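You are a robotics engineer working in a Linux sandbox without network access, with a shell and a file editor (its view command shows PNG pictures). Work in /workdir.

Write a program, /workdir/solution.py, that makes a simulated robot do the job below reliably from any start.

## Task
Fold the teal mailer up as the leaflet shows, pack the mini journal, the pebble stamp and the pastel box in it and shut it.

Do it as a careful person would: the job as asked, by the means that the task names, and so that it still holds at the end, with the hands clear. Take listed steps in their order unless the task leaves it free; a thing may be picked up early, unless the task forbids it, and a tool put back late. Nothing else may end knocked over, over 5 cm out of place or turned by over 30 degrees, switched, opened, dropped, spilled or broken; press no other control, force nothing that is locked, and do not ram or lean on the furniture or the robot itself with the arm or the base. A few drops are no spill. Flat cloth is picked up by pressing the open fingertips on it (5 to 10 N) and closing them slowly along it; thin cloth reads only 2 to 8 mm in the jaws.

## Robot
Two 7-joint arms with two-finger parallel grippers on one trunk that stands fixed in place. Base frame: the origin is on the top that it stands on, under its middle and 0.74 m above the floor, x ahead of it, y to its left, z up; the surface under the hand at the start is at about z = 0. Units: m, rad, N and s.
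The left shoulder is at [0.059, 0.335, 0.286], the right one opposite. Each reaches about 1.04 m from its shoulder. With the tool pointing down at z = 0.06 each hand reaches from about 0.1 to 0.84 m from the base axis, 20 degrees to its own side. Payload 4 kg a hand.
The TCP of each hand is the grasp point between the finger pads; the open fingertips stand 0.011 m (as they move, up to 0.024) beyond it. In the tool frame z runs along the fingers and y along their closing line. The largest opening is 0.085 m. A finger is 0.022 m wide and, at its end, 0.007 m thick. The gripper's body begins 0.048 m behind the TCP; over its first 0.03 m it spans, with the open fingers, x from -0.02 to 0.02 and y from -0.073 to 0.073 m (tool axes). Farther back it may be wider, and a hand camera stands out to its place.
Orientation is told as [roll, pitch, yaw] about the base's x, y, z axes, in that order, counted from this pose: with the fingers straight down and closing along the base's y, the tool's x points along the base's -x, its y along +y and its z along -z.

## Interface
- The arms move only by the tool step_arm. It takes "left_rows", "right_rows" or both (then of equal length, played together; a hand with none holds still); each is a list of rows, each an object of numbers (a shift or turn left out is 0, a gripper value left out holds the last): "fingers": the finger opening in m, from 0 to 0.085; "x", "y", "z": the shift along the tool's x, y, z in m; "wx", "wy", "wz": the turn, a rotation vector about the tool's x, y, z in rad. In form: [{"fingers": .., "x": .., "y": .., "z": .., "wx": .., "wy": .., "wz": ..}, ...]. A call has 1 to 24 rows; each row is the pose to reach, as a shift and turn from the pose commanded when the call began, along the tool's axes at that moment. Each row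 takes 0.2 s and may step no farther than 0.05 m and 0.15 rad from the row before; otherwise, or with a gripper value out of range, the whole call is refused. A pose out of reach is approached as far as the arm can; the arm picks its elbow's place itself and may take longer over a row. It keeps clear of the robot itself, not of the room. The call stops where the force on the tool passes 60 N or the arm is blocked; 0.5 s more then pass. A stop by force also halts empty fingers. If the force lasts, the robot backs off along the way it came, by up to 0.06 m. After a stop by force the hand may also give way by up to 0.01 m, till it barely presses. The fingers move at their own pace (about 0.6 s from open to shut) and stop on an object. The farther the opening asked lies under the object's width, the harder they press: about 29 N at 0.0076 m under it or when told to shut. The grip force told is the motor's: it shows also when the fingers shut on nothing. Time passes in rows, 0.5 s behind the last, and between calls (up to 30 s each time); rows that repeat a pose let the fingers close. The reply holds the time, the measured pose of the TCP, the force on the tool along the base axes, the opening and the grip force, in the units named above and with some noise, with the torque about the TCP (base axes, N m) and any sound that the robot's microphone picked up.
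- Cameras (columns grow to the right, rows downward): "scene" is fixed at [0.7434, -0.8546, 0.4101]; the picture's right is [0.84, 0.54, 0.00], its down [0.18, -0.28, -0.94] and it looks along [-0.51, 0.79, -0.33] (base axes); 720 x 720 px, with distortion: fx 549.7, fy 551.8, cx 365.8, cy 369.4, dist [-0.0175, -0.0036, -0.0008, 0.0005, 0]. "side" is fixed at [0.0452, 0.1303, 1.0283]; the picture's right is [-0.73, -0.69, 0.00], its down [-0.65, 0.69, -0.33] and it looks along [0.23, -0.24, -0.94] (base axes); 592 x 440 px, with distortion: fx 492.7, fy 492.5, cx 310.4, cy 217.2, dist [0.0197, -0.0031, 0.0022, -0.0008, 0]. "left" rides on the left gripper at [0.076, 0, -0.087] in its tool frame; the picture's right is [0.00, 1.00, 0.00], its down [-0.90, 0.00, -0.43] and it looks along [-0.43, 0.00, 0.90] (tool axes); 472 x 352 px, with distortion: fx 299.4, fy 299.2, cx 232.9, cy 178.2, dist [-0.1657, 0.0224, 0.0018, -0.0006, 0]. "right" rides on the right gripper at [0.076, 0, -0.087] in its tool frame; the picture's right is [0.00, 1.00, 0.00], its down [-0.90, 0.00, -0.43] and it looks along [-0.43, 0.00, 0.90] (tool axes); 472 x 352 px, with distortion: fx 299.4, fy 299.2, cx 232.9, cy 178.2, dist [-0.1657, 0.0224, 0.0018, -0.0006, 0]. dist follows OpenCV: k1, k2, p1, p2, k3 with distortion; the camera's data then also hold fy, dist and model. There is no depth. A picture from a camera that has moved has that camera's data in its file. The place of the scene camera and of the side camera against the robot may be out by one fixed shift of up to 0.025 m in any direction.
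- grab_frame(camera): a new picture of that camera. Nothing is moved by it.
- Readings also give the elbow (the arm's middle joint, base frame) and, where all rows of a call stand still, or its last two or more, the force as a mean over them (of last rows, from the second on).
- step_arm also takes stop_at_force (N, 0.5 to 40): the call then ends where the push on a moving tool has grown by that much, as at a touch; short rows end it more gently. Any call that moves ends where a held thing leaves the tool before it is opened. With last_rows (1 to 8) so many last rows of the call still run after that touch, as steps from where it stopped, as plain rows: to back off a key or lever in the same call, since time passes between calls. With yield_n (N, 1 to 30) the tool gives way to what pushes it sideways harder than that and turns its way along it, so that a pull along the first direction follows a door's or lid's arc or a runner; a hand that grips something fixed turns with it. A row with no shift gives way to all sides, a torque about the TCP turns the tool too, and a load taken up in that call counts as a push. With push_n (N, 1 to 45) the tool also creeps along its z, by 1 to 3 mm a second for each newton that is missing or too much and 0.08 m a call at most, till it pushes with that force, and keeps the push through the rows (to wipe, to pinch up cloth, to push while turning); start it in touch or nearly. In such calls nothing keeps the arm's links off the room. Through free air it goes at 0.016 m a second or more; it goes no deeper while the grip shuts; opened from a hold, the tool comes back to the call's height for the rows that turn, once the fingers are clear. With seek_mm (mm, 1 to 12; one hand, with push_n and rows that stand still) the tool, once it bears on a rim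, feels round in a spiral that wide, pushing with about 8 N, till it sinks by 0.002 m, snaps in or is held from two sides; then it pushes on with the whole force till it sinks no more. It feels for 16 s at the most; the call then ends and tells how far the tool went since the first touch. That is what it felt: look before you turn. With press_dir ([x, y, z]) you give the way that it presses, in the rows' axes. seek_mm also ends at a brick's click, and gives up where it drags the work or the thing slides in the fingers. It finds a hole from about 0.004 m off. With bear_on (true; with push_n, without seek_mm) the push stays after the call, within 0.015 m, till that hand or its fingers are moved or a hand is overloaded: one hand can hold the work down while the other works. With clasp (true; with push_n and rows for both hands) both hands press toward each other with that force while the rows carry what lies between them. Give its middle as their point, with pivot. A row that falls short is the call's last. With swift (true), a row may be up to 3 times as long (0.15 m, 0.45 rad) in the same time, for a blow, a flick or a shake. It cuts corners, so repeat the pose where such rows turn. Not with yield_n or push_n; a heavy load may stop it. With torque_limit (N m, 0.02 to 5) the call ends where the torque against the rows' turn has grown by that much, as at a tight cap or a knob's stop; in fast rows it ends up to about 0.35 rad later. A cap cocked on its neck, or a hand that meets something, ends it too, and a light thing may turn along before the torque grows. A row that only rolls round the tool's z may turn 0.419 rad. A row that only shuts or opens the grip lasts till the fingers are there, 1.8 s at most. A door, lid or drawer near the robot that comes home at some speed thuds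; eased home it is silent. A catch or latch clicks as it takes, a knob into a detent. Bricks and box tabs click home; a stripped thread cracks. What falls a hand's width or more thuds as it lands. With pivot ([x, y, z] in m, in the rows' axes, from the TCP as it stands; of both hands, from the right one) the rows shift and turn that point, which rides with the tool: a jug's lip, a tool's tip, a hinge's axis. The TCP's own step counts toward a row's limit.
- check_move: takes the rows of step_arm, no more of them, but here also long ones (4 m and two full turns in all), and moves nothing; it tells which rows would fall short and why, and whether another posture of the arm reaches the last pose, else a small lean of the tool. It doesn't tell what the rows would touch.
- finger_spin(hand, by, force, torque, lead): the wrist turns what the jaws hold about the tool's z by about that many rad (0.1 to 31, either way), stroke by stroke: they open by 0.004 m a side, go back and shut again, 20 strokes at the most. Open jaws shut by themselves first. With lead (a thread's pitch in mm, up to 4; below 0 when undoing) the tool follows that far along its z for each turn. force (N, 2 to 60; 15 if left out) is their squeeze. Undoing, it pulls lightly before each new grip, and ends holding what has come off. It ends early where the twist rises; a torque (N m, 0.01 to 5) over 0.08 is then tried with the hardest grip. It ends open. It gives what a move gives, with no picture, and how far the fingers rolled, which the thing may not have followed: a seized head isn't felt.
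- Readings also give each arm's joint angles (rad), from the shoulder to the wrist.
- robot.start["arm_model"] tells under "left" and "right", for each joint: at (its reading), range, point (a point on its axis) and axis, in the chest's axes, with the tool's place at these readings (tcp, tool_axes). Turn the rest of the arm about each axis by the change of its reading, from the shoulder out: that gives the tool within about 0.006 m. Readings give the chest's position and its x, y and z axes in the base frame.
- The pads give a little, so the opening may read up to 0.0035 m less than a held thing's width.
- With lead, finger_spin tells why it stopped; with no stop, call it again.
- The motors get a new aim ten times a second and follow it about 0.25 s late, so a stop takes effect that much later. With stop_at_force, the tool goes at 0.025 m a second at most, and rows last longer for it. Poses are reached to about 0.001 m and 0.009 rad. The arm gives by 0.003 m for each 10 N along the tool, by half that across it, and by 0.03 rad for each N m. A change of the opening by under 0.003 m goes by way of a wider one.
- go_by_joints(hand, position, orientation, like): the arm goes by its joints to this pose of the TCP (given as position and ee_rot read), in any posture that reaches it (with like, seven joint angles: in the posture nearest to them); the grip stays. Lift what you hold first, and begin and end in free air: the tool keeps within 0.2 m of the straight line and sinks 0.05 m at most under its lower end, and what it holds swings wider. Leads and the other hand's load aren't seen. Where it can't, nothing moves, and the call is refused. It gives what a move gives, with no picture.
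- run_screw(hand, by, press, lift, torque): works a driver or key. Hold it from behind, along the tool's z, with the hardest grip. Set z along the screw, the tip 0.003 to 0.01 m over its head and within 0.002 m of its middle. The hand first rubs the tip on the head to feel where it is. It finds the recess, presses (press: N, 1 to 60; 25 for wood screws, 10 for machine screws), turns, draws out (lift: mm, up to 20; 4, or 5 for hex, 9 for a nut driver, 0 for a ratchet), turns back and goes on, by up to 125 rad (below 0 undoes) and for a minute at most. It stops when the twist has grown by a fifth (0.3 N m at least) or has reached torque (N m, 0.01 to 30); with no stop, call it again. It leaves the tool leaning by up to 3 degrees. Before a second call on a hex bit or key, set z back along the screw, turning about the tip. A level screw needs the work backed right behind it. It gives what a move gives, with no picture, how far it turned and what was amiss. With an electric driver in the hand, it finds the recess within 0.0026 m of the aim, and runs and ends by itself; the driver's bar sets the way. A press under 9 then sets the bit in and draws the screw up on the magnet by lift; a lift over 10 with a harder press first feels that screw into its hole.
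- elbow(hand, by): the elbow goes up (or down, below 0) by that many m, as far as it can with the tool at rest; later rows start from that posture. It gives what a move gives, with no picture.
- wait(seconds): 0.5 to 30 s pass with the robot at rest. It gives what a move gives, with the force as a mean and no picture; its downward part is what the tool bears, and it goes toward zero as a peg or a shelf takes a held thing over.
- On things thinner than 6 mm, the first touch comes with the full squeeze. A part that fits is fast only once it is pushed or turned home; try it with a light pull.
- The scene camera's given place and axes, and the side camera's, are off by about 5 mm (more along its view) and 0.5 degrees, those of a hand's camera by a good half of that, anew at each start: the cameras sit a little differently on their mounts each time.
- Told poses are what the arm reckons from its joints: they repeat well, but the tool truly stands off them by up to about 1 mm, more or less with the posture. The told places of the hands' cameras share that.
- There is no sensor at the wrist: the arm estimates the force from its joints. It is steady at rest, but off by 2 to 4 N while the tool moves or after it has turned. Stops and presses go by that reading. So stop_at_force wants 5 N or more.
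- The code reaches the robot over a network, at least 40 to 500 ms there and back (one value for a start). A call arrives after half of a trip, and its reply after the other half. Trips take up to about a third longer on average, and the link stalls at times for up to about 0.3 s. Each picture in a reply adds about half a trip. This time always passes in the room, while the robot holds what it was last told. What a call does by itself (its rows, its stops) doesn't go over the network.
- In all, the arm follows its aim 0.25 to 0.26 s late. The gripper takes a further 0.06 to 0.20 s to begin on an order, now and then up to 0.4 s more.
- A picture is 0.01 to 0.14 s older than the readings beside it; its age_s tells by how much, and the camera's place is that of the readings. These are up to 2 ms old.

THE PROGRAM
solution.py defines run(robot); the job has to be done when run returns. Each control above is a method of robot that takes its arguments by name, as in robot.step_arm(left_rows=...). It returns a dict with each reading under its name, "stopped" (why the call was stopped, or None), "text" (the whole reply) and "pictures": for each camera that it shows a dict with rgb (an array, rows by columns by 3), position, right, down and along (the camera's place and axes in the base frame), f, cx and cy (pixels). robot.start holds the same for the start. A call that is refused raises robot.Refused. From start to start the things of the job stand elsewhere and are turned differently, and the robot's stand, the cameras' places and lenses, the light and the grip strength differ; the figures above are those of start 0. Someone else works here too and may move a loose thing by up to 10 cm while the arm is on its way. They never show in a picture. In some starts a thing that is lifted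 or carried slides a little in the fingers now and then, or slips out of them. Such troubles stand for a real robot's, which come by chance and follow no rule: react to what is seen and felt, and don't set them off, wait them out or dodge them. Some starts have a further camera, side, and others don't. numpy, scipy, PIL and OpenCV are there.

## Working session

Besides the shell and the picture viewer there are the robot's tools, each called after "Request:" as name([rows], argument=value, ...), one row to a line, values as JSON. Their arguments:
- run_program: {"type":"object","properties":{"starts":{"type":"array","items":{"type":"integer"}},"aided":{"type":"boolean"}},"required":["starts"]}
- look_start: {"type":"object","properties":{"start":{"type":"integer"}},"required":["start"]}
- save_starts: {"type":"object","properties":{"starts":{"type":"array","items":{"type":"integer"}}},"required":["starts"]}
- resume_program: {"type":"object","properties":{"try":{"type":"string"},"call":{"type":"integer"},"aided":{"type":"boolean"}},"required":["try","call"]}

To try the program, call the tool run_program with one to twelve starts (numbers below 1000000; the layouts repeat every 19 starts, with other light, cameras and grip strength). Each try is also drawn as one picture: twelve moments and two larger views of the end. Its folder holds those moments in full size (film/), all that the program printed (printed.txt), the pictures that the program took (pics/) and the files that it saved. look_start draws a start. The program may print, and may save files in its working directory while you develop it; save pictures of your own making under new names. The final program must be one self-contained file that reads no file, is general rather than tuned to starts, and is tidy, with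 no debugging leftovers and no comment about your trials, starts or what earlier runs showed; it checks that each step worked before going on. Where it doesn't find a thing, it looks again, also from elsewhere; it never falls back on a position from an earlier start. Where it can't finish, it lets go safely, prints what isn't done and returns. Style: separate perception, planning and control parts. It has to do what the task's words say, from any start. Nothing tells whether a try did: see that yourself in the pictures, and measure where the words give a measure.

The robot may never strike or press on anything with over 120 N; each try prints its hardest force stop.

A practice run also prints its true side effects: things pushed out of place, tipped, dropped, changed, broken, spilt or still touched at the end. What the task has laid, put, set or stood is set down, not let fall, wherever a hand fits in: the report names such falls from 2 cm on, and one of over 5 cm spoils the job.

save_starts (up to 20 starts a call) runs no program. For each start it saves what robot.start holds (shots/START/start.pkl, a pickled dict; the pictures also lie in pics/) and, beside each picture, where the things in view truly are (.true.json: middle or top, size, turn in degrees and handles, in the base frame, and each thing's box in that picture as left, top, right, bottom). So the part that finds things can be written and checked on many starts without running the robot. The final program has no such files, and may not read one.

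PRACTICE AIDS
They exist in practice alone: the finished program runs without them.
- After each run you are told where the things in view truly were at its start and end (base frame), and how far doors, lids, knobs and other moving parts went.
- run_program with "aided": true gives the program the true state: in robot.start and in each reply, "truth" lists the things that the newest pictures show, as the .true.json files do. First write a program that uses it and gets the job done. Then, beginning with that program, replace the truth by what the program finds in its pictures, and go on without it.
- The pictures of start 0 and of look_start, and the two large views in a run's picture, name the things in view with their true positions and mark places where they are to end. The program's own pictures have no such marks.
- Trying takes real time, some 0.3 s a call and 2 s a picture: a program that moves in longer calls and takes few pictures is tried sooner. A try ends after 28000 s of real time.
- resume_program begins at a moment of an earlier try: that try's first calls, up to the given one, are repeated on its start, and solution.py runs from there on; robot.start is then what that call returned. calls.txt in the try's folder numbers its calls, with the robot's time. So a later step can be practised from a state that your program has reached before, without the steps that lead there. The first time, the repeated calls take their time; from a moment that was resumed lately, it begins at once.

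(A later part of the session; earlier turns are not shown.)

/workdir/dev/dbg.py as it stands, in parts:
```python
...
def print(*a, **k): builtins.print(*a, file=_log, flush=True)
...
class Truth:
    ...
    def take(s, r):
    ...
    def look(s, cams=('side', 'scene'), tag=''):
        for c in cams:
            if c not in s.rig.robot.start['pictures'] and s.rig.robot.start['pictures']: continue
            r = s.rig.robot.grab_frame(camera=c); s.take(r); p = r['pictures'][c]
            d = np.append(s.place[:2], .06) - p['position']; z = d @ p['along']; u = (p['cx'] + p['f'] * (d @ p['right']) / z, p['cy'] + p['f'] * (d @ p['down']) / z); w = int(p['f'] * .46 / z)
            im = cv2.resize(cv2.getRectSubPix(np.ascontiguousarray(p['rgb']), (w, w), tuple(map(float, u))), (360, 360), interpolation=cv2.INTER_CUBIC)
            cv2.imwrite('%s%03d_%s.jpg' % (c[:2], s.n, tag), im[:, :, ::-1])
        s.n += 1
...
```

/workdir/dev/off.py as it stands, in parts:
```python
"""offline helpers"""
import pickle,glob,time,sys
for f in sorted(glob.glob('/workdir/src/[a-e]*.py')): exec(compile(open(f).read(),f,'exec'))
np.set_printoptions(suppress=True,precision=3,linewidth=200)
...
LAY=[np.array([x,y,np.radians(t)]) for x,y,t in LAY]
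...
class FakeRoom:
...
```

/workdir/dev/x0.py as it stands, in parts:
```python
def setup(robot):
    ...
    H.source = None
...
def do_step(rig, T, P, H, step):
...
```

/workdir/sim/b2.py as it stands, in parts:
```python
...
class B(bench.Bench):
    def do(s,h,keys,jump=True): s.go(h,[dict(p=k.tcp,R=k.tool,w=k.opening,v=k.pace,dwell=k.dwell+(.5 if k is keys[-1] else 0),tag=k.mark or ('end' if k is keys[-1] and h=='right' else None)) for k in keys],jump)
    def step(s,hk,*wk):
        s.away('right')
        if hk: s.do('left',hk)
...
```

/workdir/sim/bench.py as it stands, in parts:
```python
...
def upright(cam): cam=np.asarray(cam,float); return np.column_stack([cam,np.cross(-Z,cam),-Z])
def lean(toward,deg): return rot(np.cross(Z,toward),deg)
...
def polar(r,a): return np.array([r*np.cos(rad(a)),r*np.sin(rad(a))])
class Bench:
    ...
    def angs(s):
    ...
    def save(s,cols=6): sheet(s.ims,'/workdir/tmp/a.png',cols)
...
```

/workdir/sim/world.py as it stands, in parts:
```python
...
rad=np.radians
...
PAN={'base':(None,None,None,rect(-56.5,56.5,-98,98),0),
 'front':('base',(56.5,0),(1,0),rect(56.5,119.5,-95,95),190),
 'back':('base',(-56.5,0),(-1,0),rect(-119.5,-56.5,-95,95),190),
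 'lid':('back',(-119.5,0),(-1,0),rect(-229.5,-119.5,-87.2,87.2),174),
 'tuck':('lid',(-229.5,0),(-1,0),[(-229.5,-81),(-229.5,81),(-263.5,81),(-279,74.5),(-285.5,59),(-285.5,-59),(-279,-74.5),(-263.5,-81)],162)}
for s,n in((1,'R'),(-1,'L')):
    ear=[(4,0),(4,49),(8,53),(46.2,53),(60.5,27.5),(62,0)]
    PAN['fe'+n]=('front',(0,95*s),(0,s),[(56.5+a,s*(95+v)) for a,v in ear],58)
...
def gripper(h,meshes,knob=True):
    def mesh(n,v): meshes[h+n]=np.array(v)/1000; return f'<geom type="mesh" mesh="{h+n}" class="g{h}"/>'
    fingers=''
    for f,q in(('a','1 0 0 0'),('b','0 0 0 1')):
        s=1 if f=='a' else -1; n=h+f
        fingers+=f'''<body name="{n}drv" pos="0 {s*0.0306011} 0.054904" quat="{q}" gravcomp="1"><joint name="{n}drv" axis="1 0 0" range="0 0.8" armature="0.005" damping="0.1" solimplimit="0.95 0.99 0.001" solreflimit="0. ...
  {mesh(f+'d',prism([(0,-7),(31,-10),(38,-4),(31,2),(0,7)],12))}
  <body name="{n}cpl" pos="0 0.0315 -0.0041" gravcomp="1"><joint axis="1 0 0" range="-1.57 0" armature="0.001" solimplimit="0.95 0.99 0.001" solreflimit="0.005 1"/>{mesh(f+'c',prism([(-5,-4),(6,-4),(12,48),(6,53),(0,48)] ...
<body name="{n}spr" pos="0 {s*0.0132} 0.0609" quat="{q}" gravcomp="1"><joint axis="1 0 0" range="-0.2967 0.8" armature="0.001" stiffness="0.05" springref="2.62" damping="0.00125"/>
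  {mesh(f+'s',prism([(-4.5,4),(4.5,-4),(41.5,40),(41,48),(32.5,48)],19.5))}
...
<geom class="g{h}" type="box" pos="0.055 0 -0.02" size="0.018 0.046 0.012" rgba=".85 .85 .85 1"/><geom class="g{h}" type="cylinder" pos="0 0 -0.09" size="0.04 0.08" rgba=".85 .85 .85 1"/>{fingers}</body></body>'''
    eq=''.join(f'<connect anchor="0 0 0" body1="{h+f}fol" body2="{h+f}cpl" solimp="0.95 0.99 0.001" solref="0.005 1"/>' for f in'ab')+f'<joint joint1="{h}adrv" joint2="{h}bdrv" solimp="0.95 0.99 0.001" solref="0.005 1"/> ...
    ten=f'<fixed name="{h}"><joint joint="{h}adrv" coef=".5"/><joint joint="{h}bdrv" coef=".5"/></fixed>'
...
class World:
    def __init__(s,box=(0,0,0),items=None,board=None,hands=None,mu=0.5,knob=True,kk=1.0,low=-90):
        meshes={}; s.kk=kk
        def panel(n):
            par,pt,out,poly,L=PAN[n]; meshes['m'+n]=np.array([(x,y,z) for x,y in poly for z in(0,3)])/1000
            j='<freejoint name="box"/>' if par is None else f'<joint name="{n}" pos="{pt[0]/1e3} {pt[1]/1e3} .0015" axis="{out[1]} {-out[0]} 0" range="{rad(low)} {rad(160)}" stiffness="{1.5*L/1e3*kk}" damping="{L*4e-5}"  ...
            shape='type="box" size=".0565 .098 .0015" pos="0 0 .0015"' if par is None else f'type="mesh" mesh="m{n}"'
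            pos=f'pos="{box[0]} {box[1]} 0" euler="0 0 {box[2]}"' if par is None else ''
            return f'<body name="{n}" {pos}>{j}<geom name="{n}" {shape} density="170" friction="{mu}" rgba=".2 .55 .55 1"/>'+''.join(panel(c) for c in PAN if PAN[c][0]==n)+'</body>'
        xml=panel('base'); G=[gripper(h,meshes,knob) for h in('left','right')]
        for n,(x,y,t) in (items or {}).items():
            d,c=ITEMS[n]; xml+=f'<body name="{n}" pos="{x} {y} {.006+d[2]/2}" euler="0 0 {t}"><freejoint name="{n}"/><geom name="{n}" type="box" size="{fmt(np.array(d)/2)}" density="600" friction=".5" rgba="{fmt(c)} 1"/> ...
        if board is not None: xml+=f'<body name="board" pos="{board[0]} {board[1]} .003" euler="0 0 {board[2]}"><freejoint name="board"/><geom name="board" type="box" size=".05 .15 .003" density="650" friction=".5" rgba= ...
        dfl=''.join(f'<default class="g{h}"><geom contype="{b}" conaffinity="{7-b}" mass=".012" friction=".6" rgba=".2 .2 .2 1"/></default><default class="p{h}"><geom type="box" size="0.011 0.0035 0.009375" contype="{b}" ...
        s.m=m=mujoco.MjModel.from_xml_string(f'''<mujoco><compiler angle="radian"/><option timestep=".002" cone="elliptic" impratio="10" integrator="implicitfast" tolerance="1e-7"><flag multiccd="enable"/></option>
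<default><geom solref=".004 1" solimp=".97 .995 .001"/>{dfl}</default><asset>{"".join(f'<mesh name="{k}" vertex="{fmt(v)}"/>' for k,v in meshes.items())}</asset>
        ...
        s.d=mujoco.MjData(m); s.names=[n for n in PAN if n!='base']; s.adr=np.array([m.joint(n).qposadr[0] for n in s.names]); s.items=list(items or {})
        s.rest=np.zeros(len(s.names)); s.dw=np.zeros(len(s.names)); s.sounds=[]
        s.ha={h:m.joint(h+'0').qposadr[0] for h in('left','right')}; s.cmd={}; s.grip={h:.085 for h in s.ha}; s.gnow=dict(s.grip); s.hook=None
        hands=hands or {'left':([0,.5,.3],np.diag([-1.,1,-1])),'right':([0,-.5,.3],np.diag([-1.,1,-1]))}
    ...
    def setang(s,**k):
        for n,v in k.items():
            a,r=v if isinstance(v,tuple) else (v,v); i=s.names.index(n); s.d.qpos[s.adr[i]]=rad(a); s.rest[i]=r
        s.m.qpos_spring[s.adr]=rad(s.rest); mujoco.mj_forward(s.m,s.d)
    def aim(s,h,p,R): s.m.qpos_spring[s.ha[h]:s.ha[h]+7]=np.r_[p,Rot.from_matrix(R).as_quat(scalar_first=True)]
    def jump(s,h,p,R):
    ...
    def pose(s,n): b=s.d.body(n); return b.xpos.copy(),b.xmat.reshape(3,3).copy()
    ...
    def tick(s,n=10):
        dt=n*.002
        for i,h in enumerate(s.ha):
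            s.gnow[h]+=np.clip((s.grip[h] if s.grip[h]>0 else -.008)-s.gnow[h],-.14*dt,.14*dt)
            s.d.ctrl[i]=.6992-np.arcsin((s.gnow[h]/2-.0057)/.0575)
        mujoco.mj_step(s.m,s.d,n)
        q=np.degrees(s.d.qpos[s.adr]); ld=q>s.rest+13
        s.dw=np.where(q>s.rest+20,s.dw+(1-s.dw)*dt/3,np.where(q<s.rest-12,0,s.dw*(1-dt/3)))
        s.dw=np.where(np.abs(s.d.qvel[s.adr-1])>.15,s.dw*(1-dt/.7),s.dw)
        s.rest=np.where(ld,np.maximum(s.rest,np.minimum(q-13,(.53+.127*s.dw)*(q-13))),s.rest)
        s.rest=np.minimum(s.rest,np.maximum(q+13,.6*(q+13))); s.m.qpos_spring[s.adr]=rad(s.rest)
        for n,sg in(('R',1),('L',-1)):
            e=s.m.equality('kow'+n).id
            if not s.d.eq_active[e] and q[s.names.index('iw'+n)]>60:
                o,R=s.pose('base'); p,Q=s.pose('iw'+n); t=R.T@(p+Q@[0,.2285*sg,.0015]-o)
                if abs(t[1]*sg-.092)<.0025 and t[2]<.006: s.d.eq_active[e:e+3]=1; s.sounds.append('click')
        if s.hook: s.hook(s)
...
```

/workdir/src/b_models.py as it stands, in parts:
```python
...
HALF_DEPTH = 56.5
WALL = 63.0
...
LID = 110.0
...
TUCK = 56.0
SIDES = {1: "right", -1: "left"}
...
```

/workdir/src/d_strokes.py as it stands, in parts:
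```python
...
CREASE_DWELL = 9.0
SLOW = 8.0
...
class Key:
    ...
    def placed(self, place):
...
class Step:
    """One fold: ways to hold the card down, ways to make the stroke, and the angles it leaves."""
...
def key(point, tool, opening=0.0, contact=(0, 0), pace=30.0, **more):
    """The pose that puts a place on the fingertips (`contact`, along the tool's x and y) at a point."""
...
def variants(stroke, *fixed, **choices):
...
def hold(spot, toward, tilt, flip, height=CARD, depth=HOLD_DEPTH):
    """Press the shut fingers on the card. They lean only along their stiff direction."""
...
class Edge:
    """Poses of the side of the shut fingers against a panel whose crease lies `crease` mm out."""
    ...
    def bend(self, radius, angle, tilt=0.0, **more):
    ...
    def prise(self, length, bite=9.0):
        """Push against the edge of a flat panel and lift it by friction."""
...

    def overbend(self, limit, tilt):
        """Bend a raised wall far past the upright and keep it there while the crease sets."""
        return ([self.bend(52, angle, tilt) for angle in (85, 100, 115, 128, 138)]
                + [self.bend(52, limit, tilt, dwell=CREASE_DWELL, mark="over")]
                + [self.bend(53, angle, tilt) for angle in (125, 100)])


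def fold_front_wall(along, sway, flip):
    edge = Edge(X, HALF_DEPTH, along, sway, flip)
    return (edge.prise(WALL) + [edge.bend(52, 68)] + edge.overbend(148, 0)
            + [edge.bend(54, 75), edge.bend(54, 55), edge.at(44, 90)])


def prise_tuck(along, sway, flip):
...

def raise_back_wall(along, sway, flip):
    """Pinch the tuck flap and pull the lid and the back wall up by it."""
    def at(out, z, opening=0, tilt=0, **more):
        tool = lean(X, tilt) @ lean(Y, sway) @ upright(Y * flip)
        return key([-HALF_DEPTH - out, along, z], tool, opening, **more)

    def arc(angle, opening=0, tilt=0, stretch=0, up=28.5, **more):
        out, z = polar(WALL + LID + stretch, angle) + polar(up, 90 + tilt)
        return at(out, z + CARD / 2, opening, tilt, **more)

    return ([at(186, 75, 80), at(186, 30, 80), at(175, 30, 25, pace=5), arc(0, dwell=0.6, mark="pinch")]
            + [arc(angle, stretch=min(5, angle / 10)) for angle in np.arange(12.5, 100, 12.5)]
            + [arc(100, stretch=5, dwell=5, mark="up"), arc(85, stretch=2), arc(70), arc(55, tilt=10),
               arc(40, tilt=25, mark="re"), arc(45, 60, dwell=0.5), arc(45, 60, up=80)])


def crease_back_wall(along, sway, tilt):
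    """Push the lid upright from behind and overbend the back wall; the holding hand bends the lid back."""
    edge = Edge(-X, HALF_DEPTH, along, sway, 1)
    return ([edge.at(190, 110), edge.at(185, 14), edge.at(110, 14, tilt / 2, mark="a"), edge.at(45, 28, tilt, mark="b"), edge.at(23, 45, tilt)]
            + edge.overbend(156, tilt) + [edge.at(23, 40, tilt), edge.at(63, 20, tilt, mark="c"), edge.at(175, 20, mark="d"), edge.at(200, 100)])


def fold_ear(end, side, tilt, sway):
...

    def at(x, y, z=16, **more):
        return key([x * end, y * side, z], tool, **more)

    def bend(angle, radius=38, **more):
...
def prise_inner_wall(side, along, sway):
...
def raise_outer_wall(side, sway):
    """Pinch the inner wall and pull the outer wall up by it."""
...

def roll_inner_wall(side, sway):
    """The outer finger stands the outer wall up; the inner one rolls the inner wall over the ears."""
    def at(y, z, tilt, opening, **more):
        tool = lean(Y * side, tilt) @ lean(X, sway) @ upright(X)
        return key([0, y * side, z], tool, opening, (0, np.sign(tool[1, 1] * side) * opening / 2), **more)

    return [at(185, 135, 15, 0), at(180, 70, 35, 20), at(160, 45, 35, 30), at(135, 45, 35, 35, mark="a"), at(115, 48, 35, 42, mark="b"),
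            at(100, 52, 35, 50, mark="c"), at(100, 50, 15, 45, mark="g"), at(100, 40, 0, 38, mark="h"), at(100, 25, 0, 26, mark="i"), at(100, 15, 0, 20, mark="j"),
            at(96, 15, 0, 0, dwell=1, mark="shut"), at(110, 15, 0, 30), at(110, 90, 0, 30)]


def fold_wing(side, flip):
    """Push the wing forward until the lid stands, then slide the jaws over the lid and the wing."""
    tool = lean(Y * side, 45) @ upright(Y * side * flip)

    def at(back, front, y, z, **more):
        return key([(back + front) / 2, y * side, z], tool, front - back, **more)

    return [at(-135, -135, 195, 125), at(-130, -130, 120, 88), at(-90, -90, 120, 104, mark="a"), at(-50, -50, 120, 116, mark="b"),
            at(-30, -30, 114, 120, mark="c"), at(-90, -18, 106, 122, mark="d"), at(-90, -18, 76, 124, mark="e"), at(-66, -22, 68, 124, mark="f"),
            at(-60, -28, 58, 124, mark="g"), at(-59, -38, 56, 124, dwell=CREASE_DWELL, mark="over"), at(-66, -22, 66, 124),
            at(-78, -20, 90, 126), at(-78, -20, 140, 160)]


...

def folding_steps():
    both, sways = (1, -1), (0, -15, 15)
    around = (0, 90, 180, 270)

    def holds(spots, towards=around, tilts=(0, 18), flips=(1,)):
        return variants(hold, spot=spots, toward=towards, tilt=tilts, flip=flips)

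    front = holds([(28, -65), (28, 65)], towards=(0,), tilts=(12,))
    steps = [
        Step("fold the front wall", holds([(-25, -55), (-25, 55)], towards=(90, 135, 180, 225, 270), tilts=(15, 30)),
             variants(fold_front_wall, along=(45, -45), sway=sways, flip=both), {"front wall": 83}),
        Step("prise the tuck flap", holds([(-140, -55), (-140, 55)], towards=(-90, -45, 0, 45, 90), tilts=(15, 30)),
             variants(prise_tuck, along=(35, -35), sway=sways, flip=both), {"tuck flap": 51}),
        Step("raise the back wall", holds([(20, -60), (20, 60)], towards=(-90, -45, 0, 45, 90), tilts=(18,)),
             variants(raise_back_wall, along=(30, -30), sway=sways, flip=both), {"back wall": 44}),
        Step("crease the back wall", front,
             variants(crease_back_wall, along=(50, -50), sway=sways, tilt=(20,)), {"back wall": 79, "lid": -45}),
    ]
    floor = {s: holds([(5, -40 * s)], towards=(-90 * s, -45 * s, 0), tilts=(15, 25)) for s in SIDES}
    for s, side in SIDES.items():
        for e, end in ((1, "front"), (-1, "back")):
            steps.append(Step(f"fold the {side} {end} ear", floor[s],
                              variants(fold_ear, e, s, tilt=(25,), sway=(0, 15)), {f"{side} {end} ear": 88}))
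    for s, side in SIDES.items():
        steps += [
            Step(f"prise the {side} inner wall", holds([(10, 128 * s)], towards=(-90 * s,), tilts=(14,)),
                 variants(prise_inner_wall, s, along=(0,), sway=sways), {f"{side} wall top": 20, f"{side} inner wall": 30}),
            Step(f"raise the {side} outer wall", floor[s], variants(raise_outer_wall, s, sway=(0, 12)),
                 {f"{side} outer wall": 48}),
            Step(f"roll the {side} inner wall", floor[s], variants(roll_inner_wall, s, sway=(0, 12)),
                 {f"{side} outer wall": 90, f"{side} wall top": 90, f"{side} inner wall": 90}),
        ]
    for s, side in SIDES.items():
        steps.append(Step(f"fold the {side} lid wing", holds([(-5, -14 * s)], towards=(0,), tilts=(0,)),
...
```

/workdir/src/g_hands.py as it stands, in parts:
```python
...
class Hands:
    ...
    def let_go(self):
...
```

View /workdir/tmp/a.png

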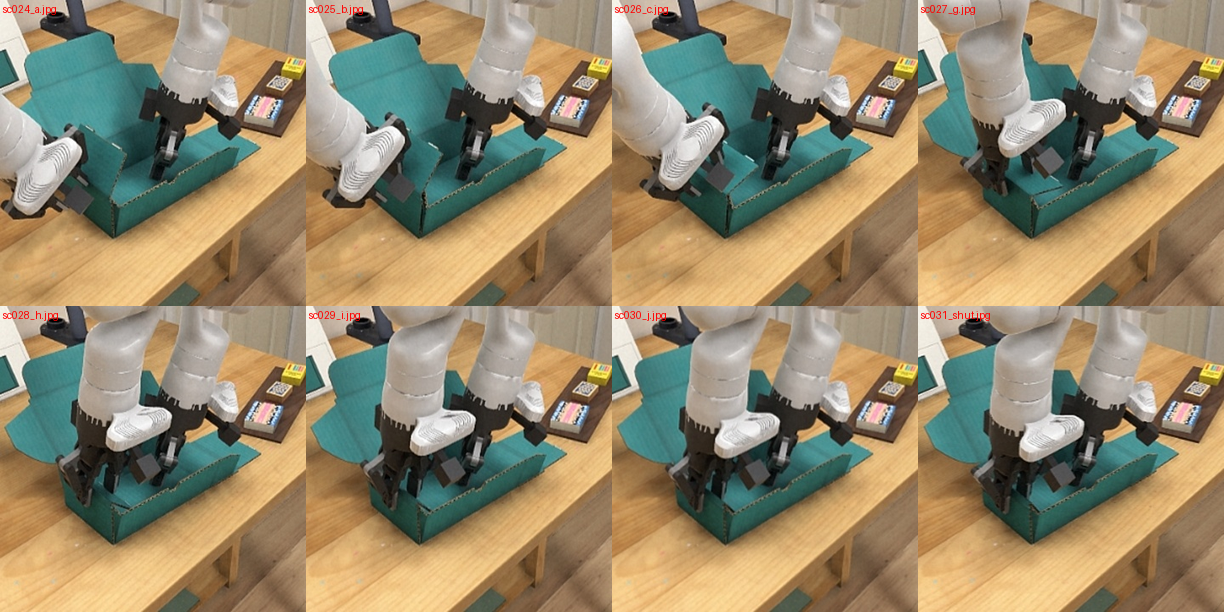

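```bash
cd /workdir
python3 - <<'E'
p='sim/world.py'; s=open(p).read()
a=s.index("        q=np.degrees(s.d.qpos[s.adr]); ld="); b=s.index("        for n,sg in(('R',1)")
s=s[:a]+'''        q=np.degrees(s.d.qpos[s.adr]); s.dw=np.maximum(s.dw,np.abs(q)); s.law()
        e=q-s.rest; back=np.where(e*s.rest<-30,.55,1); lim=s.span*back; slow=np.where(s.dw>13,13+.343*(s.dw-13),13)*back
        over=np.maximum(np.abs(e)-lim,0)+np.clip(np.abs(e)-slow,0,lim-slow)*dt/3
        s.rest=s.rest+np.sign(e)*over; s.m.qpos_spring[s.adr]=rad(s.rest)
'''+s[b:]
s=s.replace("    def aim(s,h,p,R)",'''    def law(s):
        x=np.maximum(s.dw-13,0); s.span=13+.47*x; s.m.jnt_stiffness[s.jid]=s.My*(.85+.15*np.exp(-x/10))/rad(s.span)
    def aim(s,h,p,R)''')
s=s.replace("s.sounds=[]\n","s.sounds=[]; s.jid=[m.joint(n).id for n in s.names]; s.My=np.array([PAN[n][4]*1.6e-3*kk for n in s.names]); m.dof_frictionloss[s.adr-1]=.045*s.My; m.dof_solimp[s.adr-1,:2]=.9995; s.law()\n",1)
s=s.replace("s.rest[i]=r\n","s.rest[i]=r; s.dw[i]=108 if n=='tuck' else abs(r)/.65+13\n")
s=s.replace("(60.5,27.5),(62,0)]","(58.8,27.5),(60,0)]")
open(p,'w').write(s)
p='src/d_strokes.py'; s=open(p).read()
a=s.index('    def overbend'); b=s.index('def fold_front_wall')
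s=s[:a]+'''    def overbend(self, depth, tilt):
        """Bend a raised wall nearly flat, pressing down to a height of `depth`, and let the crease set."""
        return ([self.bend(52, angle, tilt) for angle in (85, 100, 115, 128, 140)]
                + [self.at(-44, (depth + 30) / 2, tilt, pace=SLOW, mark="half"), self.at(-45, depth, tilt, pace=SLOW, dwell=CREASE_DWELL, mark="over")]
                + [self.bend(53, angle, tilt) for angle in (145, 125, 100)])


'''+s[b:]
s=s.replace('overbend(148, 0)','overbend(12, 0)').replace('overbend(156, tilt)','overbend(2, tilt)').replace('towards=(0,), tilts=(12,))','towards=(0,), tilts=(20,))')
s=s.replace('def at(x, y, z=16, **more)','def at(x, y, z=13, **more)')
a=s.index('def roll_inner_wall'); b=s.index('def fold_wing')
s=s[:a]+'''def roll_inner_wall(side, sway):
    """One finger rolls the inner wall over the ears; then the jaws squeeze the double wall and draw it down."""
    def at(y, z, tilt, opening, finger=-1, **more):
        tool = lean(Y * side, tilt) @ lean(X, sway) @ upright(X)
        return key([0, y * side, z], tool, opening, (0, finger * np.sign(tool[1, 1] * side) * opening / 2), **more)

    return [at(200, 125, 15, 0), at(185, 80, 20, 0), at(150, 92, 20, 0), at(115, 104, 20, 0, mark="a"), at(80, 97, 20, 20, mark="b"),
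            at(66, 81, 15, 45, mark="c"), at(63, 62, 5, 45, mark="g"), at(70, 46, 0, 37, mark="h"), at(80, 40, 0, 24, pace=SLOW, mark="i"),
            at(95, 36, 0, 10, 0, pace=3, mark="j"), at(95, 20, 0, 10, 0, pace=4, mark="k"), at(95, 20, 0, 0, 0, dwell=0.4), at(95, 10, 0, 0, 0, pace=4, dwell=1, mark="shut"),
            at(95, 20, 0, 0, 0), at(95, 20, 0, 70, 0, dwell=0.6), at(95, 110, 0, 70, 0)]


'''+s[b:]
open(p,'w').write(s)
E
cat > tmp/s1.py <<'E'
exec(open('/workdir/sim/b2.py').read())
b=B(at=(0,.12,.08),span=.26,cam=(8,25),film=False); S=folding_steps()
b.step(hold((-25,-55),-90,15,1),fold_front_wall(45,0,1))
b.step(hold((-140,-55),0,15,1),prise_tuck(-35,0,1))
b.step(hold((20,-60),0,18,1),raise_back_wall(30,0,1))
b.step(hold((28,-65),0,20,1),crease_back_wall(-50,0,20))
b.step(hold((5,-40),-90,15,1),fold_ear(1,1,25,0),fold_ear(-1,1,25,0))
b.step(hold((10,128),-90,14,1),prise_inner_wall(1,0,0))
b.step(hold((5,-40),-90,15,1),raise_outer_wall(1,0)); b.film=True; b.step(None,roll_inner_wall(1,0)); b.save(5); print(b.w.sounds)
E
python3 tmp/s1.py | cut -c1-150
```

```text
in      | F [13.  0.  5.] | front-rapad:5 front-rbpad:5
lift   front=40 | F [11.  2.  4.] box [-3.  1. -0.] 1 | front-rapad:8 front-rbpad:3
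half   front=142 | F [1. 0. 6.] | base-feR:6 base-feL:6 front-rapad:5 front-rbpad:1 feR-owR:4 feL-owL:4
over   front=149 feR=-6 feL=-6 | F [ 9.  0. 18.] | base-feR:61 base-feL:61 front-rapad:14 front-rbpad:7 feR-owR:13 feL-owL:13
end    front=93 feR=-0 feL=-0 | F [ 0. -0.  0.] | 
in      | F [-18.   2.   6.] | lapad-lid:15 lbpad-lid:15 rapad-tuck:11 rbpad-tuck:7
lift   tuck=41 | F [-13.   4.   6.] box [ 1. -4.  0.] -1 | lapad-lid:15 lbpad-lid:15 rapad-tuck:7 rbpad-tuck:7
end    tuck=50 | F [-0. -0.  0.] | lapad-lid:15 lbpad-lid:15
pinch  front=91 tuck=89 | F [ 1. -0.  1.] | rapad-tuck:37 rbpad-tuck:35
up     back=96 lid=4 tuck=-10 | F [-2. -1. -2.] | rapad-tuck:25 rbpad-tuck:28
re     back=43 lid=3 tuck=64 | F [-1.  1.  2.] | rapad-tuck:21 rbpad-tuck:24
end    back=51 lid=-0 tuck=18 | F [-0.  0.  0.] | 
a      front=122 back=55 | F [ 1. -0. -0.] box [ 4. -5. -0.] 1 | front-laspr:27 front-lbspr:39
b      front=124 back=68 lid=2 | F [1. 0. 0.] | front-laspr:25 front-lbspr:40
half   front=92 back=101 lid=-1 tuck=15 | F [-11.   1.  11.] box [30. -6. -0.] -4 | back-rbpad:13
over   back=93 lid=3 | F [-10.   1.   9.] box [35. -7. -0.] -6 | back-rbpad:3 lid-rBODY:1
c      back=60 lid=1 | F [-1.  0. -1.] | 
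d      back=53 | F [-2. -0.  0.] | 
end     | F [-0. -0.  0.] | 
over   front=90 | F [ 0.  0. -0.] | 
end     | F [-0.  0.  0.] | 
over   back=51 lid=3 beR=128 wingR=44 | F [ 0. 23.  5.] box [ 32. -17.  -0.] -1 | rBODY-wingR:2 beR-rafol:7 beR-rbpad:16
end    back=53 lid=-0 beR=78 wingR=21 | F [0. 0. 0.] | 
in      | F [-0.  4.  6.] | lapad-owR:15 lbpad-owR:15
lift    | F [-0.  8. -2.] | lapad-owR:14 lbpad-owR:14 lBODY-rBODY:9
over    | F [-0. -0. -0.] | lapad-owR:15 lbpad-owR:15
end     | F [0. 0. 0.] | lapad-owR:15 lbpad-owR:15
pinch   | F [ 0. -0.  0.] | 
up      | F [ 0. -0.  0.] | 
end     | F [0. 0. 0.] | 
a       | F [-0. -1.  0.] | 
b       | F [-0. -1. -0.] | 
c       | F [-0. -1. -1.] | 
g       | F [-0. -0. -1.] | 
h       | F [-0. -0. -1.] | 
i       | F [-0.  0. -0.] | 
j      beR=71 | F [ 0. -1.  3.] | beR-rapad:5 beR-rbpad:3
k      back=61 beR=68 | F [ 8.  0. 14.] | beR-rapad:12 beR-rbpad:9
shut   back=70 lid=-3 beR=82 | F [ 13. -15.  21.] | lacpl-lid:2 beR-rapad:38 beR-rbpad:21
end    back=49 lid=-0 beR=76 | F [-0.  0.  0.] | 
[]
```

```bash
cd /workdir && python3 - <<'E'
p='src/d_strokes.py'; s=open(p).read()
a=s.index('def fold_front_wall'); b=s.index('def raise_back_wall')
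s=s[:a]+'''def prise_flap(outward, crease, length, along, sway, flip):
    """Lift a flat panel and bend it enough to stay half up."""
    edge = Edge(outward, crease, along, sway, flip)
    return (edge.prise(length) + [edge.bend(length - 11, angle) for angle in (68, 85, 100)]
            + [edge.bend(length - 11, 110, dwell=1), edge.at(10, length - 4), edge.at(length, length),
               edge.at(length, 85)])


def crease_front_wall(along, sway, tilt, flip):
    edge = Edge(X, HALF_DEPTH, along, sway, flip)
    way_in = [edge.at(65, 90, tilt), edge.at(62, 30, tilt), edge.at(22, 42, tilt)]
    return way_in + edge.overbend(12, tilt) + [edge.at(25, 52, tilt), edge.at(50, 90, tilt)]


'''+s[b:]
a=s.index('def folding_steps'); b=s.index('    for s, side in SIDES.items():\n        for e')
s=s[:a]+'''def folding_steps():
    both, sways = (1, -1), (0, -15, 15)

    def holds(spots, towards, tilts):
        return variants(hold, spot=spots, toward=towards, tilt=tilts, flip=(1,))

    def between_walls(y, towards):
        return [hold([0, y] - polar(11 + 0.9 * tilt, toward), toward, tilt, 1) for toward in towards for tilt in (12, 25)]

    beside = [hold((-25, 150 * s), toward * s, tilt, 1) for s in SIDES for toward in (60, 90) for tilt in (10, 25)]
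    steps = [
        Step("prise the front wall", holds([(-25, -55), (-25, 55)], (90, 135, 180, 225, 270), (15, 30)),
             variants(prise_flap, X, HALF_DEPTH, WALL, along=(35, -35), sway=sways, flip=both), {"front wall": 52}),
        Step("prise the tuck flap", holds([(-140, -45), (-140, 45)], (-90, -45, 0, 45, 90), (15, 30)),
             variants(prise_flap, -X, HALF_DEPTH + WALL + LID, TUCK, along=(30, -30), sway=sways, flip=both),
             {"tuck flap": 52}),
        Step("raise the back wall", holds([(20, -60), (20, 60)], (-90, -45, 0, 45, 90), (18,)),
             variants(raise_back_wall, along=(30, -30), sway=sways, flip=both), {"back wall": 44, "tuck flap": 24}),
        Step("crease the back wall", holds([(24, -55), (24, 55)], (0,), (22,)),
             variants(crease_back_wall, along=(45, -45), sway=sways, tilt=(20,)),
             {"back wall": 88, "lid": -27, "tuck flap": 16}),
        Step("crease the front wall", beside,
             variants(crease_front_wall, along=(35, -35), sway=sways, tilt=(0, 15), flip=both), {"front wall": 90}),
    ]
    floor = {s: between_walls(-55 * s, (-90 * s, -45 * s, 0)) for s in SIDES}
'''+s[b:]
open(p,'w').write(s)
E
cat > tmp/s1.py <<'E'
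exec(open('/workdir/sim/b2.py').read())
b=B(at=(0,.12,.08),span=.26,cam=(8,25),film=False); S=folding_steps(); b.w.setang(front=52,tuck=52); b.verbose=False
b.step(hold((20,-60),0,18,1),raise_back_wall(30,0,1)); b.verbose=True
b.step(hold((24,-55),0,22,1),crease_back_wall(-45,0,20))
b.step(S[4].holds[3],crease_front_wall(35,0,0,1))
b.step(S[5].holds[0],fold_ear(1,1,25,0),fold_ear(-1,1,25,0))
b.step(hold((10,128),-90,14,1),prise_inner_wall(1,0,0))
b.step(S[5].holds[0],raise_outer_wall(1,0)); b.film=True; b.step(None,roll_inner_wall(1,0)); b.save(5); print(b.w.sounds)
E
python3 tmp/s1.py | cut -c1-130
```

```text
a      front=52 back=56 tuck=18 | F [ 1.  0. -0.] | 
b      back=69 lid=2 | F [ 1. -0.  0.] | 
half   back=144 lid=-50 beR=-2 beL=-2 | F [-3. -0. 20.] | base-beR:13 base-beL:13 back-rapad:9 back-rbpad:10 lBODY-lid:3 beR-owR:7
over   back=150 lid=-59 beR=-8 beL=-8 | F [-13.   0.  32.] box [ 2.  0. -0.] -1 | base-beR:102 base-beL:102 back-rapad:15 back-rbp
c      back=91 lid=-29 tuck=17 beR=-0 beL=-0 | F [-1. -0. -1.] | 
d       | F [-2. -0.  0.] | 
end     | F [-0. -0.  0.] | 
half   front=145 back=89 feR=-2 feL=-2 | F [ 2. -1. 10.] box [-3. -1. -0.] -2 | base-feR:15 base-feL:15 front-rapad:1 front-rbpad:
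over   front=150 back=87 feR=-7 feL=-7 | F [10. -0. 20.] | base-feR:74 base-feL:74 front-rapad:6 front-rbpad:16 feR-owR:14 feL-owL
end    front=93 lid=-31 feR=-0 feL=-0 | F [0. 0. 0.] box [-5. -1. -0.] -3 | lapad-owR:15 lbpad-owR:15
over   front=85 feR=151 | F [-1.  1.  0.] | feR-rapad:2
end    feR=94 | F [0. 0. 0.] | 
over   front=88 back=85 beR=141 wingR=5 | F [1. 1. 0.] box [-6. -7. -0.] -1 | beR-rapad:2
end    beR=87 | F [0. 0. 0.] | 
in      | F [0. 4. 6.] | lapad-owR:15 lbpad-owR:15
lift   back=87 topR=29 iwR=12 | F [-0. 10.  2.] | lapad-owR:15 lbpad-owR:15 iwR-rapad:3 iwR-rbpad:4
over   topR=82 iwR=8 | F [0. 2. 0.] box [ -5. -10.  -0.] -1 | lapad-owR:20 lbpad-owR:20
end    topR=43 iwR=0 | F [-0.  0.  0.] | lapad-owR:14 lbpad-owR:16
pinch  feR=92 topR=68 iwR=11 | F [-0. -9.  2.] | iwR-rapad:33 iwR-rbpad:23
up     beR=88 owR=80 topR=18 iwR=-7 | F [-1.  3.  0.] | iwR-rapad:27 iwR-rbpad:30
end    beR=87 owR=43 topR=41 iwR=1 | F [0. 0. 0.] | 
a      owR=52 topR=45 | F [-0. -1.  0.] | 
b      owR=62 topR=54 iwR=3 | F [-1. -1.  0.] | iwR-rapad:1
c      owR=73 topR=63 iwR=5 | F [-1.  0.  0.] | iwR-rapad:2
g      owR=71 topR=89 iwR=11 | F [-1. -0.  3.] | iwR-rapad:3
h      topR=95 iwR=14 | F [-0. -6. 21.] | feR-iwR:5 beR-owR:2 beR-iwR:22 iwR-rapad:21
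i      feR=90 topR=92 iwR=10 | F [-0.  1.  3.] | iwR-rapad:3
j      owR=63 iwR=12 | F [-0.  0.  3.] | iwR-rafol:2 iwR-rbpad:1
k      owR=61 topR=97 iwR=15 | F [-0.  1. 23.] | feR-iwR:9 beR-iwR:16 iwR-rafol:22 iwR-rbpad:1
shut   back=89 beR=89 topR=95 iwR=18 | F [ 0.  0. 38.] | feR-iwR:17 beR-iwR:24 iwR-rafol:38 iwR-rbpad:1
end    front=91 back=91 feR=94 beR=87 owR=42 topR=54 iwR=2 | F [ 0. -0.  0.] | 
[]
```

```bash
cd /workdir && python3 - <<'E'
p='sim/b2.py'; s=open(p).read()
s=s.replace("    def do(s,h,keys,jump=True): s.go(","    def do(s,h,keys,jump=True):\n        o,R=s.w.pose('base'); keys=[k.placed([o[0],o[1],np.arctan2(R[1,0],R[0,0])]) for k in keys]\n        s.go(")
open(p,'w').write(s)
p='sim/world.py'; s=open(p).read(); s=s.replace('impratio="10"','impratio="40"'); open(p,'w').write(s)
p='src/d_strokes.py'; s=open(p).read()
a=s.index('    return [at(200, 125, 15, 0)'); b=s.index('            at(95, 36, 0, 10')
s=s[:a]+'''    return [at(200, 125, 15, 0), at(188, 76, 20, 0), at(150, 85, 25, 0), at(120, 97, 30, 20, mark="a"), at(112, 56, 35, 55, 1, mark="b"),
            at(99, 54, 35, 50, 1, mark="c"), at(99, 52, 15, 44, 1, mark="g"), at(99, 46, 0, 34, 1, mark="h"), at(99, 40, 0, 20, 1, pace=SLOW, mark="i"),
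'''+s[b:]
open(p,'w').write(s)
E
python3 tmp/s1.py | cut -c1-130 | tail -22
cat > tmp/s4.py <<'E'
exec(open('/workdir/sim/b2.py').read())
S=folding_steps()
for top,iw,dt,di in((0,27,0,98),(30,0,90,0),(15,15,50,50)):
  for e in(-2,0,2):
    b=B(film=False,verbose=False,err=(0,e,0)); b.w.setang(front=87,back=90,lid=-28,tuck=16,feR=90,beR=88,owR=50,topR=top,iwR=iw)
    for n,v in(('topR',dt),('iwR',di)): b.w.dw[b.w.names.index(n)]=v
    b.step(S[5].holds[0]); b.angs(); b.step(None,roll_inner_wall(1,0)); print(top,iw,e,b.angs(),b.w.sounds)
E
python3 tmp/s4.py
```

```text
over   front=84 feR=152 | F [-1.  2. -0.] | feR-rapad:2
end    feR=94 | F [0. 0. 0.] | 
over   front=87 back=82 lid=-33 beR=145 wingR=15 | F [1. 2. 0.] box [-2. -2. -0.] 0 | beR-rapad:2
end    beR=89 | F [0. 0. 0.] | 
in     back=84 | F [-0. 15.  5.] | lapad-owR:15 lbpad-owR:14 iwR-rapad:6 iwR-rbpad:6
lift   back=87 topR=12 iwR=36 | F [-0. 11.  8.] | lapad-owR:15 lbpad-owR:15 iwR-rapad:6 iwR-rbpad:6
over   iwR=96 | F [-1.  3.  0.] | lapad-owR:15 lbpad-owR:15 iwR-rapad:1 iwR-rbpad:1
end    topR=1 iwR=53 | F [-0.  0.  0.] | lapad-owR:15 lbpad-owR:15
pinch  feR=93 owR=2 topR=7 iwR=81 | F [-0.  3.  1.] | iwR-rapad:27 iwR-rbpad:30
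up     owR=90 topR=-4 iwR=5 | F [-0.  4.  3.] | iwR-rapad:27 iwR-rbpad:31
end    owR=49 topR=1 iwR=32 | F [-0.  0.  0.] | 
a      owR=60 iwR=34 | F [ 0. -1.  0.] | 
b      owR=88 topR=4 iwR=43 | F [-0.  0. -0.] | iwR-rapad:1
c      owR=90 topR=8 iwR=57 | F [-0.  1.  2.] | feR-owR:1 beR-owR:2 iwR-rapad:3
g      topR=11 iwR=74 | F [-0.  2.  5.] | beR-owR:1 owR-rbpad:2 iwR-rapad:3
h      iwR=94 | F [-0.  2.  7.] | beR-owR:1 owR-rbpad:7 iwR-rapad:5
i      topR=6 iwR=74 | F [-0.  4.  5.] | owR-rbpad:5 iwR-rafol:5
j      iwR=83 | F [-0.  3. 10.] | owR-rbpad:5 iwR-rafol:4 iwR-rapad:3
k      topR=15 iwR=118 | F [-0.  2. 18.] | owR-rbpad:5 iwR-rapad:13
shut   feR=90 topR=-0 iwR=149 | F [-0.  3. 36.] | feR-iwR:8 beR-owR:1 beR-iwR:9 owR-rbpad:28 rbpad-topR:13 iwR-rapad:58
end    front=89 owR=52 topR=2 iwR=85 | F [ 0. -0.  0.] | 
[]
0 27 -2 feR=88 owR=52 iwR=84 []
0 27 0 owR=52 iwR=85 []
0 27 2 feR=88 owR=52 iwR=84 []
30 0 -2 feR=88 owR=52 topR=65 iwR=28 []
30 0 0 feR=88 owR=52 topR=65 iwR=28 []
30 0 2 beR=90 topR=61 []
15 15 -2 feR=88 owR=52 topR=62 iwR=32 []
15 15 0 beR=90 owR=52 topR=54 iwR=17 []
15 15 2 beR=90 owR=52 topR=56 iwR=17 []
```

```bash
cd /workdir && python3 - <<'E'
p='sim/world.py'; s=open(p).read()
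a=s.index("    eq=''.join(f'<connect"); b=s.index("+f'<joint joint1=\"{h}adrv\"")
s=s[:a]+'''    eq=''.join(f'<joint joint1="{h+f+j}" joint2="{h+f}drv" polycoef="0 {c} 0 0 0" solimp="0.999 0.9999 0.001" solref="0.004 1"/>' for f in'ab' for j,c in(('spr',1),('fol',-1)))'''+s[b:]
s=s.replace('<joint axis="1 0 0" range="-1.57 0" armature="0.001" solimplimit="0.95 0.99 0.001" solreflimit="0.005 1"/>','').replace('<joint axis="1 0 0" range="-0.2967 0.8"','<joint name="{n}spr" axis="1 0 0" range="-0.2967 0.8"')
open(p,'w').write(s)
E
python3 tmp/s1.py | cut -c1-130 | tail -11; python3 tmp/s4.py
```

```text
a      owR=61 iwR=33 | F [ 0. -1.  0.] | 
b      owR=88 topR=4 iwR=41 | F [-0.  0. -0.] | iwR-rapad:1
c      owR=90 topR=8 iwR=56 | F [-0.  0.  2.] | iwR-rapad:2
g      topR=14 iwR=80 | F [-0.  2.  4.] | feR-owR:2 beR-owR:2 iwR-rapad:4
h      iwR=105 | F [-0.  2.  6.] | feR-owR:2 beR-owR:2 owR-rbpad:3 iwR-rapad:4
i      topR=10 iwR=134 | F [0. 2. 7.] | owR-rbpad:4 iwR-rapad:5
j      feR=90 beR=90 topR=21 iwR=143 | F [ 0. -3.  9.] | feR-owR:12 feR-iwR:14 beR-owR:11 beR-iwR:17 owR-rbpad:11 iwR-rapad:14
k      topR=45 iwR=131 | F [ 0. -1.  8.] | feR-owR:9 feR-iwR:11 beR-owR:10 beR-iwR:12 owR-rbpad:6 iwR-rapad:7
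shut   back=89 iwR=134 | F [-0.  1.  7.] | feR-owR:1 feR-iwR:4 beR-owR:1 beR-iwR:4 owR-rbpad:4 iwR-rapad:7
end    beR=89 owR=52 topR=20 iwR=78 | F [-0.  0.  0.] | 
[]
0 27 -2 front=90 owR=52 topR=21 iwR=78 []
0 27 0 feR=87 owR=52 topR=21 iwR=78 []
0 27 2 front=84 back=87 feR=87 owR=52 topR=21 iwR=79 []
30 0 -2 feR=88 owR=52 topR=64 iwR=29 []
30 0 0 feR=88 owR=52 topR=64 iwR=29 []
30 0 2 feR=88 owR=52 topR=64 iwR=30 []
15 15 -2 feR=88 owR=52 topR=63 iwR=30 []
15 15 0 feR=88 owR=52 topR=64 iwR=29 []
15 15 2 owR=52 topR=62 iwR=32 []
```

```bash
cd /workdir && cat > tmp/s5.py <<'E'
exec(open('/workdir/sim/b2.py').read())
S=folding_steps()
top,iw,dt,di=15,15,50,50
b=B(at=(0,.085,.06),span=.15,cam=(0,2)); b.w.setang(front=87,back=90,lid=-28,tuck=16,feR=90,beR=88,owR=50,topR=top,iwR=iw)
for g in('front','back','lid','wingR'): del b.w.hull[b.w.m.geom(g).id]
for n,v in(('topR',dt),('iwR',di)): b.w.dw[b.w.names.index(n)]=v
b.step(S[5].holds[0]); b.angs(); b.step(None,roll_inner_wall(1,0)); b.save(5)
E
python3 tmp/s5.py | cut -c1-160
```

```text
a      owR=60 topR=17 iwR=17 | F [-0. -1.  0.] | 
b      owR=87 topR=24 iwR=23 | F [-0. -0. -0.] | iwR-rapad:1
c      beR=90 owR=90 topR=32 iwR=29 | F [-0.  0.  2.] | iwR-rapad:2
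g      topR=50 iwR=41 | F [0. 2. 4.] | feR-owR:1 beR-owR:2 iwR-rapad:4
h      topR=68 iwR=46 | F [-0.  1.  7.] | owR-rbpad:6 iwR-rapad:5
i      topR=94 iwR=49 | F [0. 2. 8.] | owR-rbpad:7 iwR-rapad:7
j      topR=110 iwR=57 | F [ 0. -3. 13.] | base-iwR:3 feR-owR:1 owR-rbpad:11 iwR-rapad:15
k      topR=111 | F [ 0. -4. 28.] | base-iwR:12 owR-rbpad:12 iwR-rapad:21
shut    | F [ 0. -3. 44.] | base-iwR:28 owR-rbpad:27 iwR-rapad:35
end    feR=88 owR=52 topR=64 iwR=29 | F [0. 0. 0.] | 
```

View /workdir/tmp/a.png

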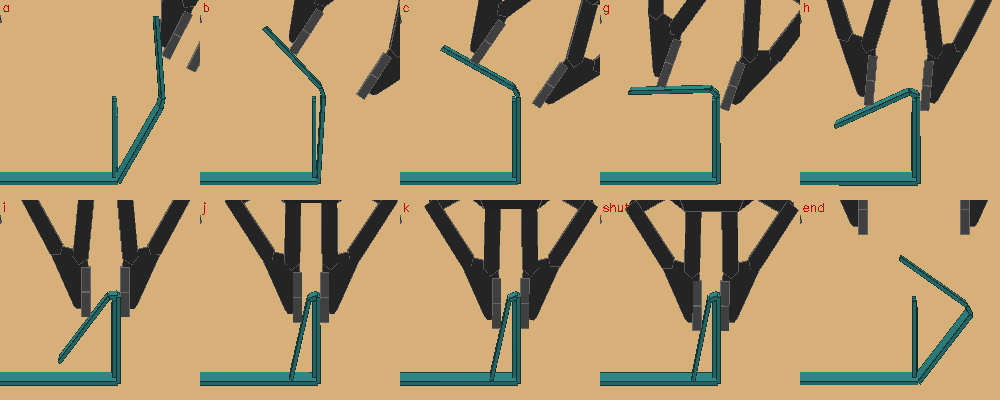

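```bash
cd /workdir && cat > dev/x1.py <<'E'
def run(robot):
    rig, T, P, H = setup(robot)
    try:
        S = folding_steps()
        for step in S[:3] + S[7:9] + S[12:14]:
            for v in step.strokes:
                for k in v: k.mark = None
        for step in S[:5] + S[7:9] + S[12:15]: do_step(rig, T, P, H, step)
    except Exception: print(traceback.format_exc()[-300:])
    H.let_go()
E
sed -i 's/, tilt \/ 2, mark="a")/, tilt \/ 2)/; s/edge.at(45, 28, tilt, mark="b")/edge.at(45, 28, tilt)/; s/edge.at(63, 20, tilt, mark="c"), edge.at(175, 20, mark="d")/edge.at(63, 20, tilt), edge.at(175, 20)/' src/d_strokes.py
python3 - <<'E'
p='/workdir/dev/dbg.py'; s=open(p).read()
s=s.replace("""            if c not in s.rig.robot.start['pictures'] and s.rig.robot.start['pictures']: continue
            r = s.rig.robot.grab_frame(camera=c); s.take(r)""","""            try: r = s.rig.robot.grab_frame(camera=c)
            except s.rig.robot.Refused: continue
            s.take(r)""")
open(p,'w').write(s)
E
dev/mk dev/x0.py dev/x1.py
```

```text
(no output)
```

Request:
run_program(starts=[17], aided=true)

```text
start 17: the program ran to its end; ended at 6 s after 4 calls; force stops 0; side effects: none; picture: runs/014_start17/film.png
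truly, at the start (base frame, m): teal mailer middle [0.345, -0.194, 0.002], turned 85.0 degrees; mini journal middle [0.374, 0.113, 0.015], turned -161.0 degrees; teal mailer inside top [0.341, -0.193, 0.003], turned 85.0 degrees; pebble stamp middle [0.345, 0.215, 0.016], turned -170.0 degrees; pastel box middle [0.323, 0.311, 0.015], turned -162.0 degrees; teal mailer right front ear middle [0.441, -0.081, 0.002], turned to -0.0 degrees (shut 90.0, open 0.0); narrow walnut board middle [0.349, 0.206, 0.003], turned -165.0 degrees; teal mailer front wall middle [0.432, -0.201, 0.002], turned to 0.0 degrees (shut 90.0, open 0.0); teal mailer right outer wall middle [0.356, -0.064, 0.002], turned to -0.0 degrees (shut 90.0, open 0.0); teal mailer right wall top middle [0.359, -0.029, 0.002], turned to 0.0 degrees (shut 90.0, open 0.0); teal mailer right inner wall middle [0.361, 0.005, 0.002], turned to 0.0 degrees (shut 90.0, open 0.0); teal mailer right back ear middle [0.268, -0.067, 0.002], turned to 0.0 degrees (shut 90.0, open 0.0); teal mailer left front ear middle [0.422, -0.32, 0.002], turned to -0.0 degrees (shut 90.0, open 0.0); teal mailer back wall middle [0.257, -0.187, 0.002], turned to -0.0 degrees (shut 90.0, open 0.0); teal mailer left outer wall middle [0.334, -0.323, 0.002], turned to -0.0 degrees (shut 90.0, open 0.0); teal mailer left wall top middle [0.331, -0.358, 0.002], turned to 0.0 degrees (shut 90.0, open 0.0)
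truly, at the end (base frame, m): teal mailer middle [0.345, -0.194, 0.002], turned 85.0 degrees; mini journal middle [0.374, 0.113, 0.015], turned -161.0 degrees; teal mailer inside top [0.341, -0.193, 0.003], turned 85.0 degrees; pebble stamp middle [0.345, 0.215, 0.016], turned -170.0 degrees; pastel box middle [0.323, 0.311, 0.015], turned -162.0 degrees; teal mailer right front ear middle [0.441, -0.081, 0.002], turned to -0.0 degrees (shut 90.0, open 0.0); narrow walnut board middle [0.349, 0.206, 0.003], turned -165.0 degrees; teal mailer front wall middle [0.432, -0.201, 0.002], turned to 0.0 degrees (shut 90.0, open 0.0); teal mailer right outer wall middle [0.356, -0.064, 0.002], turned to -0.0 degrees (shut 90.0, open 0.0); teal mailer right wall top middle [0.359, -0.029, 0.002], turned to 0.0 degrees (shut 90.0, open 0.0); teal mailer right inner wall middle [0.361, 0.005, 0.002], turned to 0.0 degrees (shut 90.0, open 0.0); teal mailer right back ear middle [0.268, -0.067, 0.002], turned to 0.0 degrees (shut 90.0, open 0.0); teal mailer left front ear middle [0.422, -0.32, 0.002], turned to -0.0 degrees (shut 90.0, open 0.0); teal mailer back wall middle [0.257, -0.187, 0.002], turned to -0.0 degrees (shut 90.0, open 0.0); teal mailer left outer wall middle [0.334, -0.323, 0.002], turned to -0.0 degrees (shut 90.0, open 0.0); teal mailer left wall top middle [0.331, -0.358, 0.002], turned to 0.0 degrees (shut 90.0, open 0.0)
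truly, parts that move: teal mailer right front ear turns from 90 (shut) to 0 (open) degrees: -0 at the start, -0 to -0 on the way, -0 at the end; teal mailer front wall turns from 90 (shut) to 0 (open) degrees: 0 at the start, 0 to 0 on the way, 0 at the end; teal mailer right outer wall turns from 90 (shut) to 0 (open) degrees: -0 at the start, -0 to -0 on the way, -0 at the end; teal mailer right wall top turns from 90 (shut) to 0 (open) degrees: 0 at the start, 0 to 0 on the way, 0 at the end; teal mailer right inner wall turns from 90 (shut) to 0 (open) degrees: 0 at the start, 0 to 0 on the way, 0 at the end; teal mailer right back ear turns from 90 (shut) to 0 (open) degrees: 0 at the start, 0 to 0 on the way, 0 at the end; teal mailer left front ear turns from 90 (shut) to 0 (open) degrees: -0 at the start, -0 to -0 on the way, -0 at the end; teal mailer back wall turns from 90 (shut) to 0 (open) degrees: -0 at the start, -0 to -0 on the way, -0 at the end
```

```bash
cd /workdir && dev/lg | grep -v transit
```

```text
23:45:16
== runs/014_start17
prise the front wall margin 31 right
^^^^^^^^^^^^^^
 File "solution.py", line 954, in do_step
 H.bring({hm.hand: hm.joints, wm.hand: wm.joints})
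 ~~~~~~~^^^^^^^^^^^^^^^^^^^^^^^^^^^^^^^^^^^^^^^^^^
 File "solution.py", line 879, in bring
 raise Setback("no free way for the hands")
<run_path>.Setback: no free way for the hands
```

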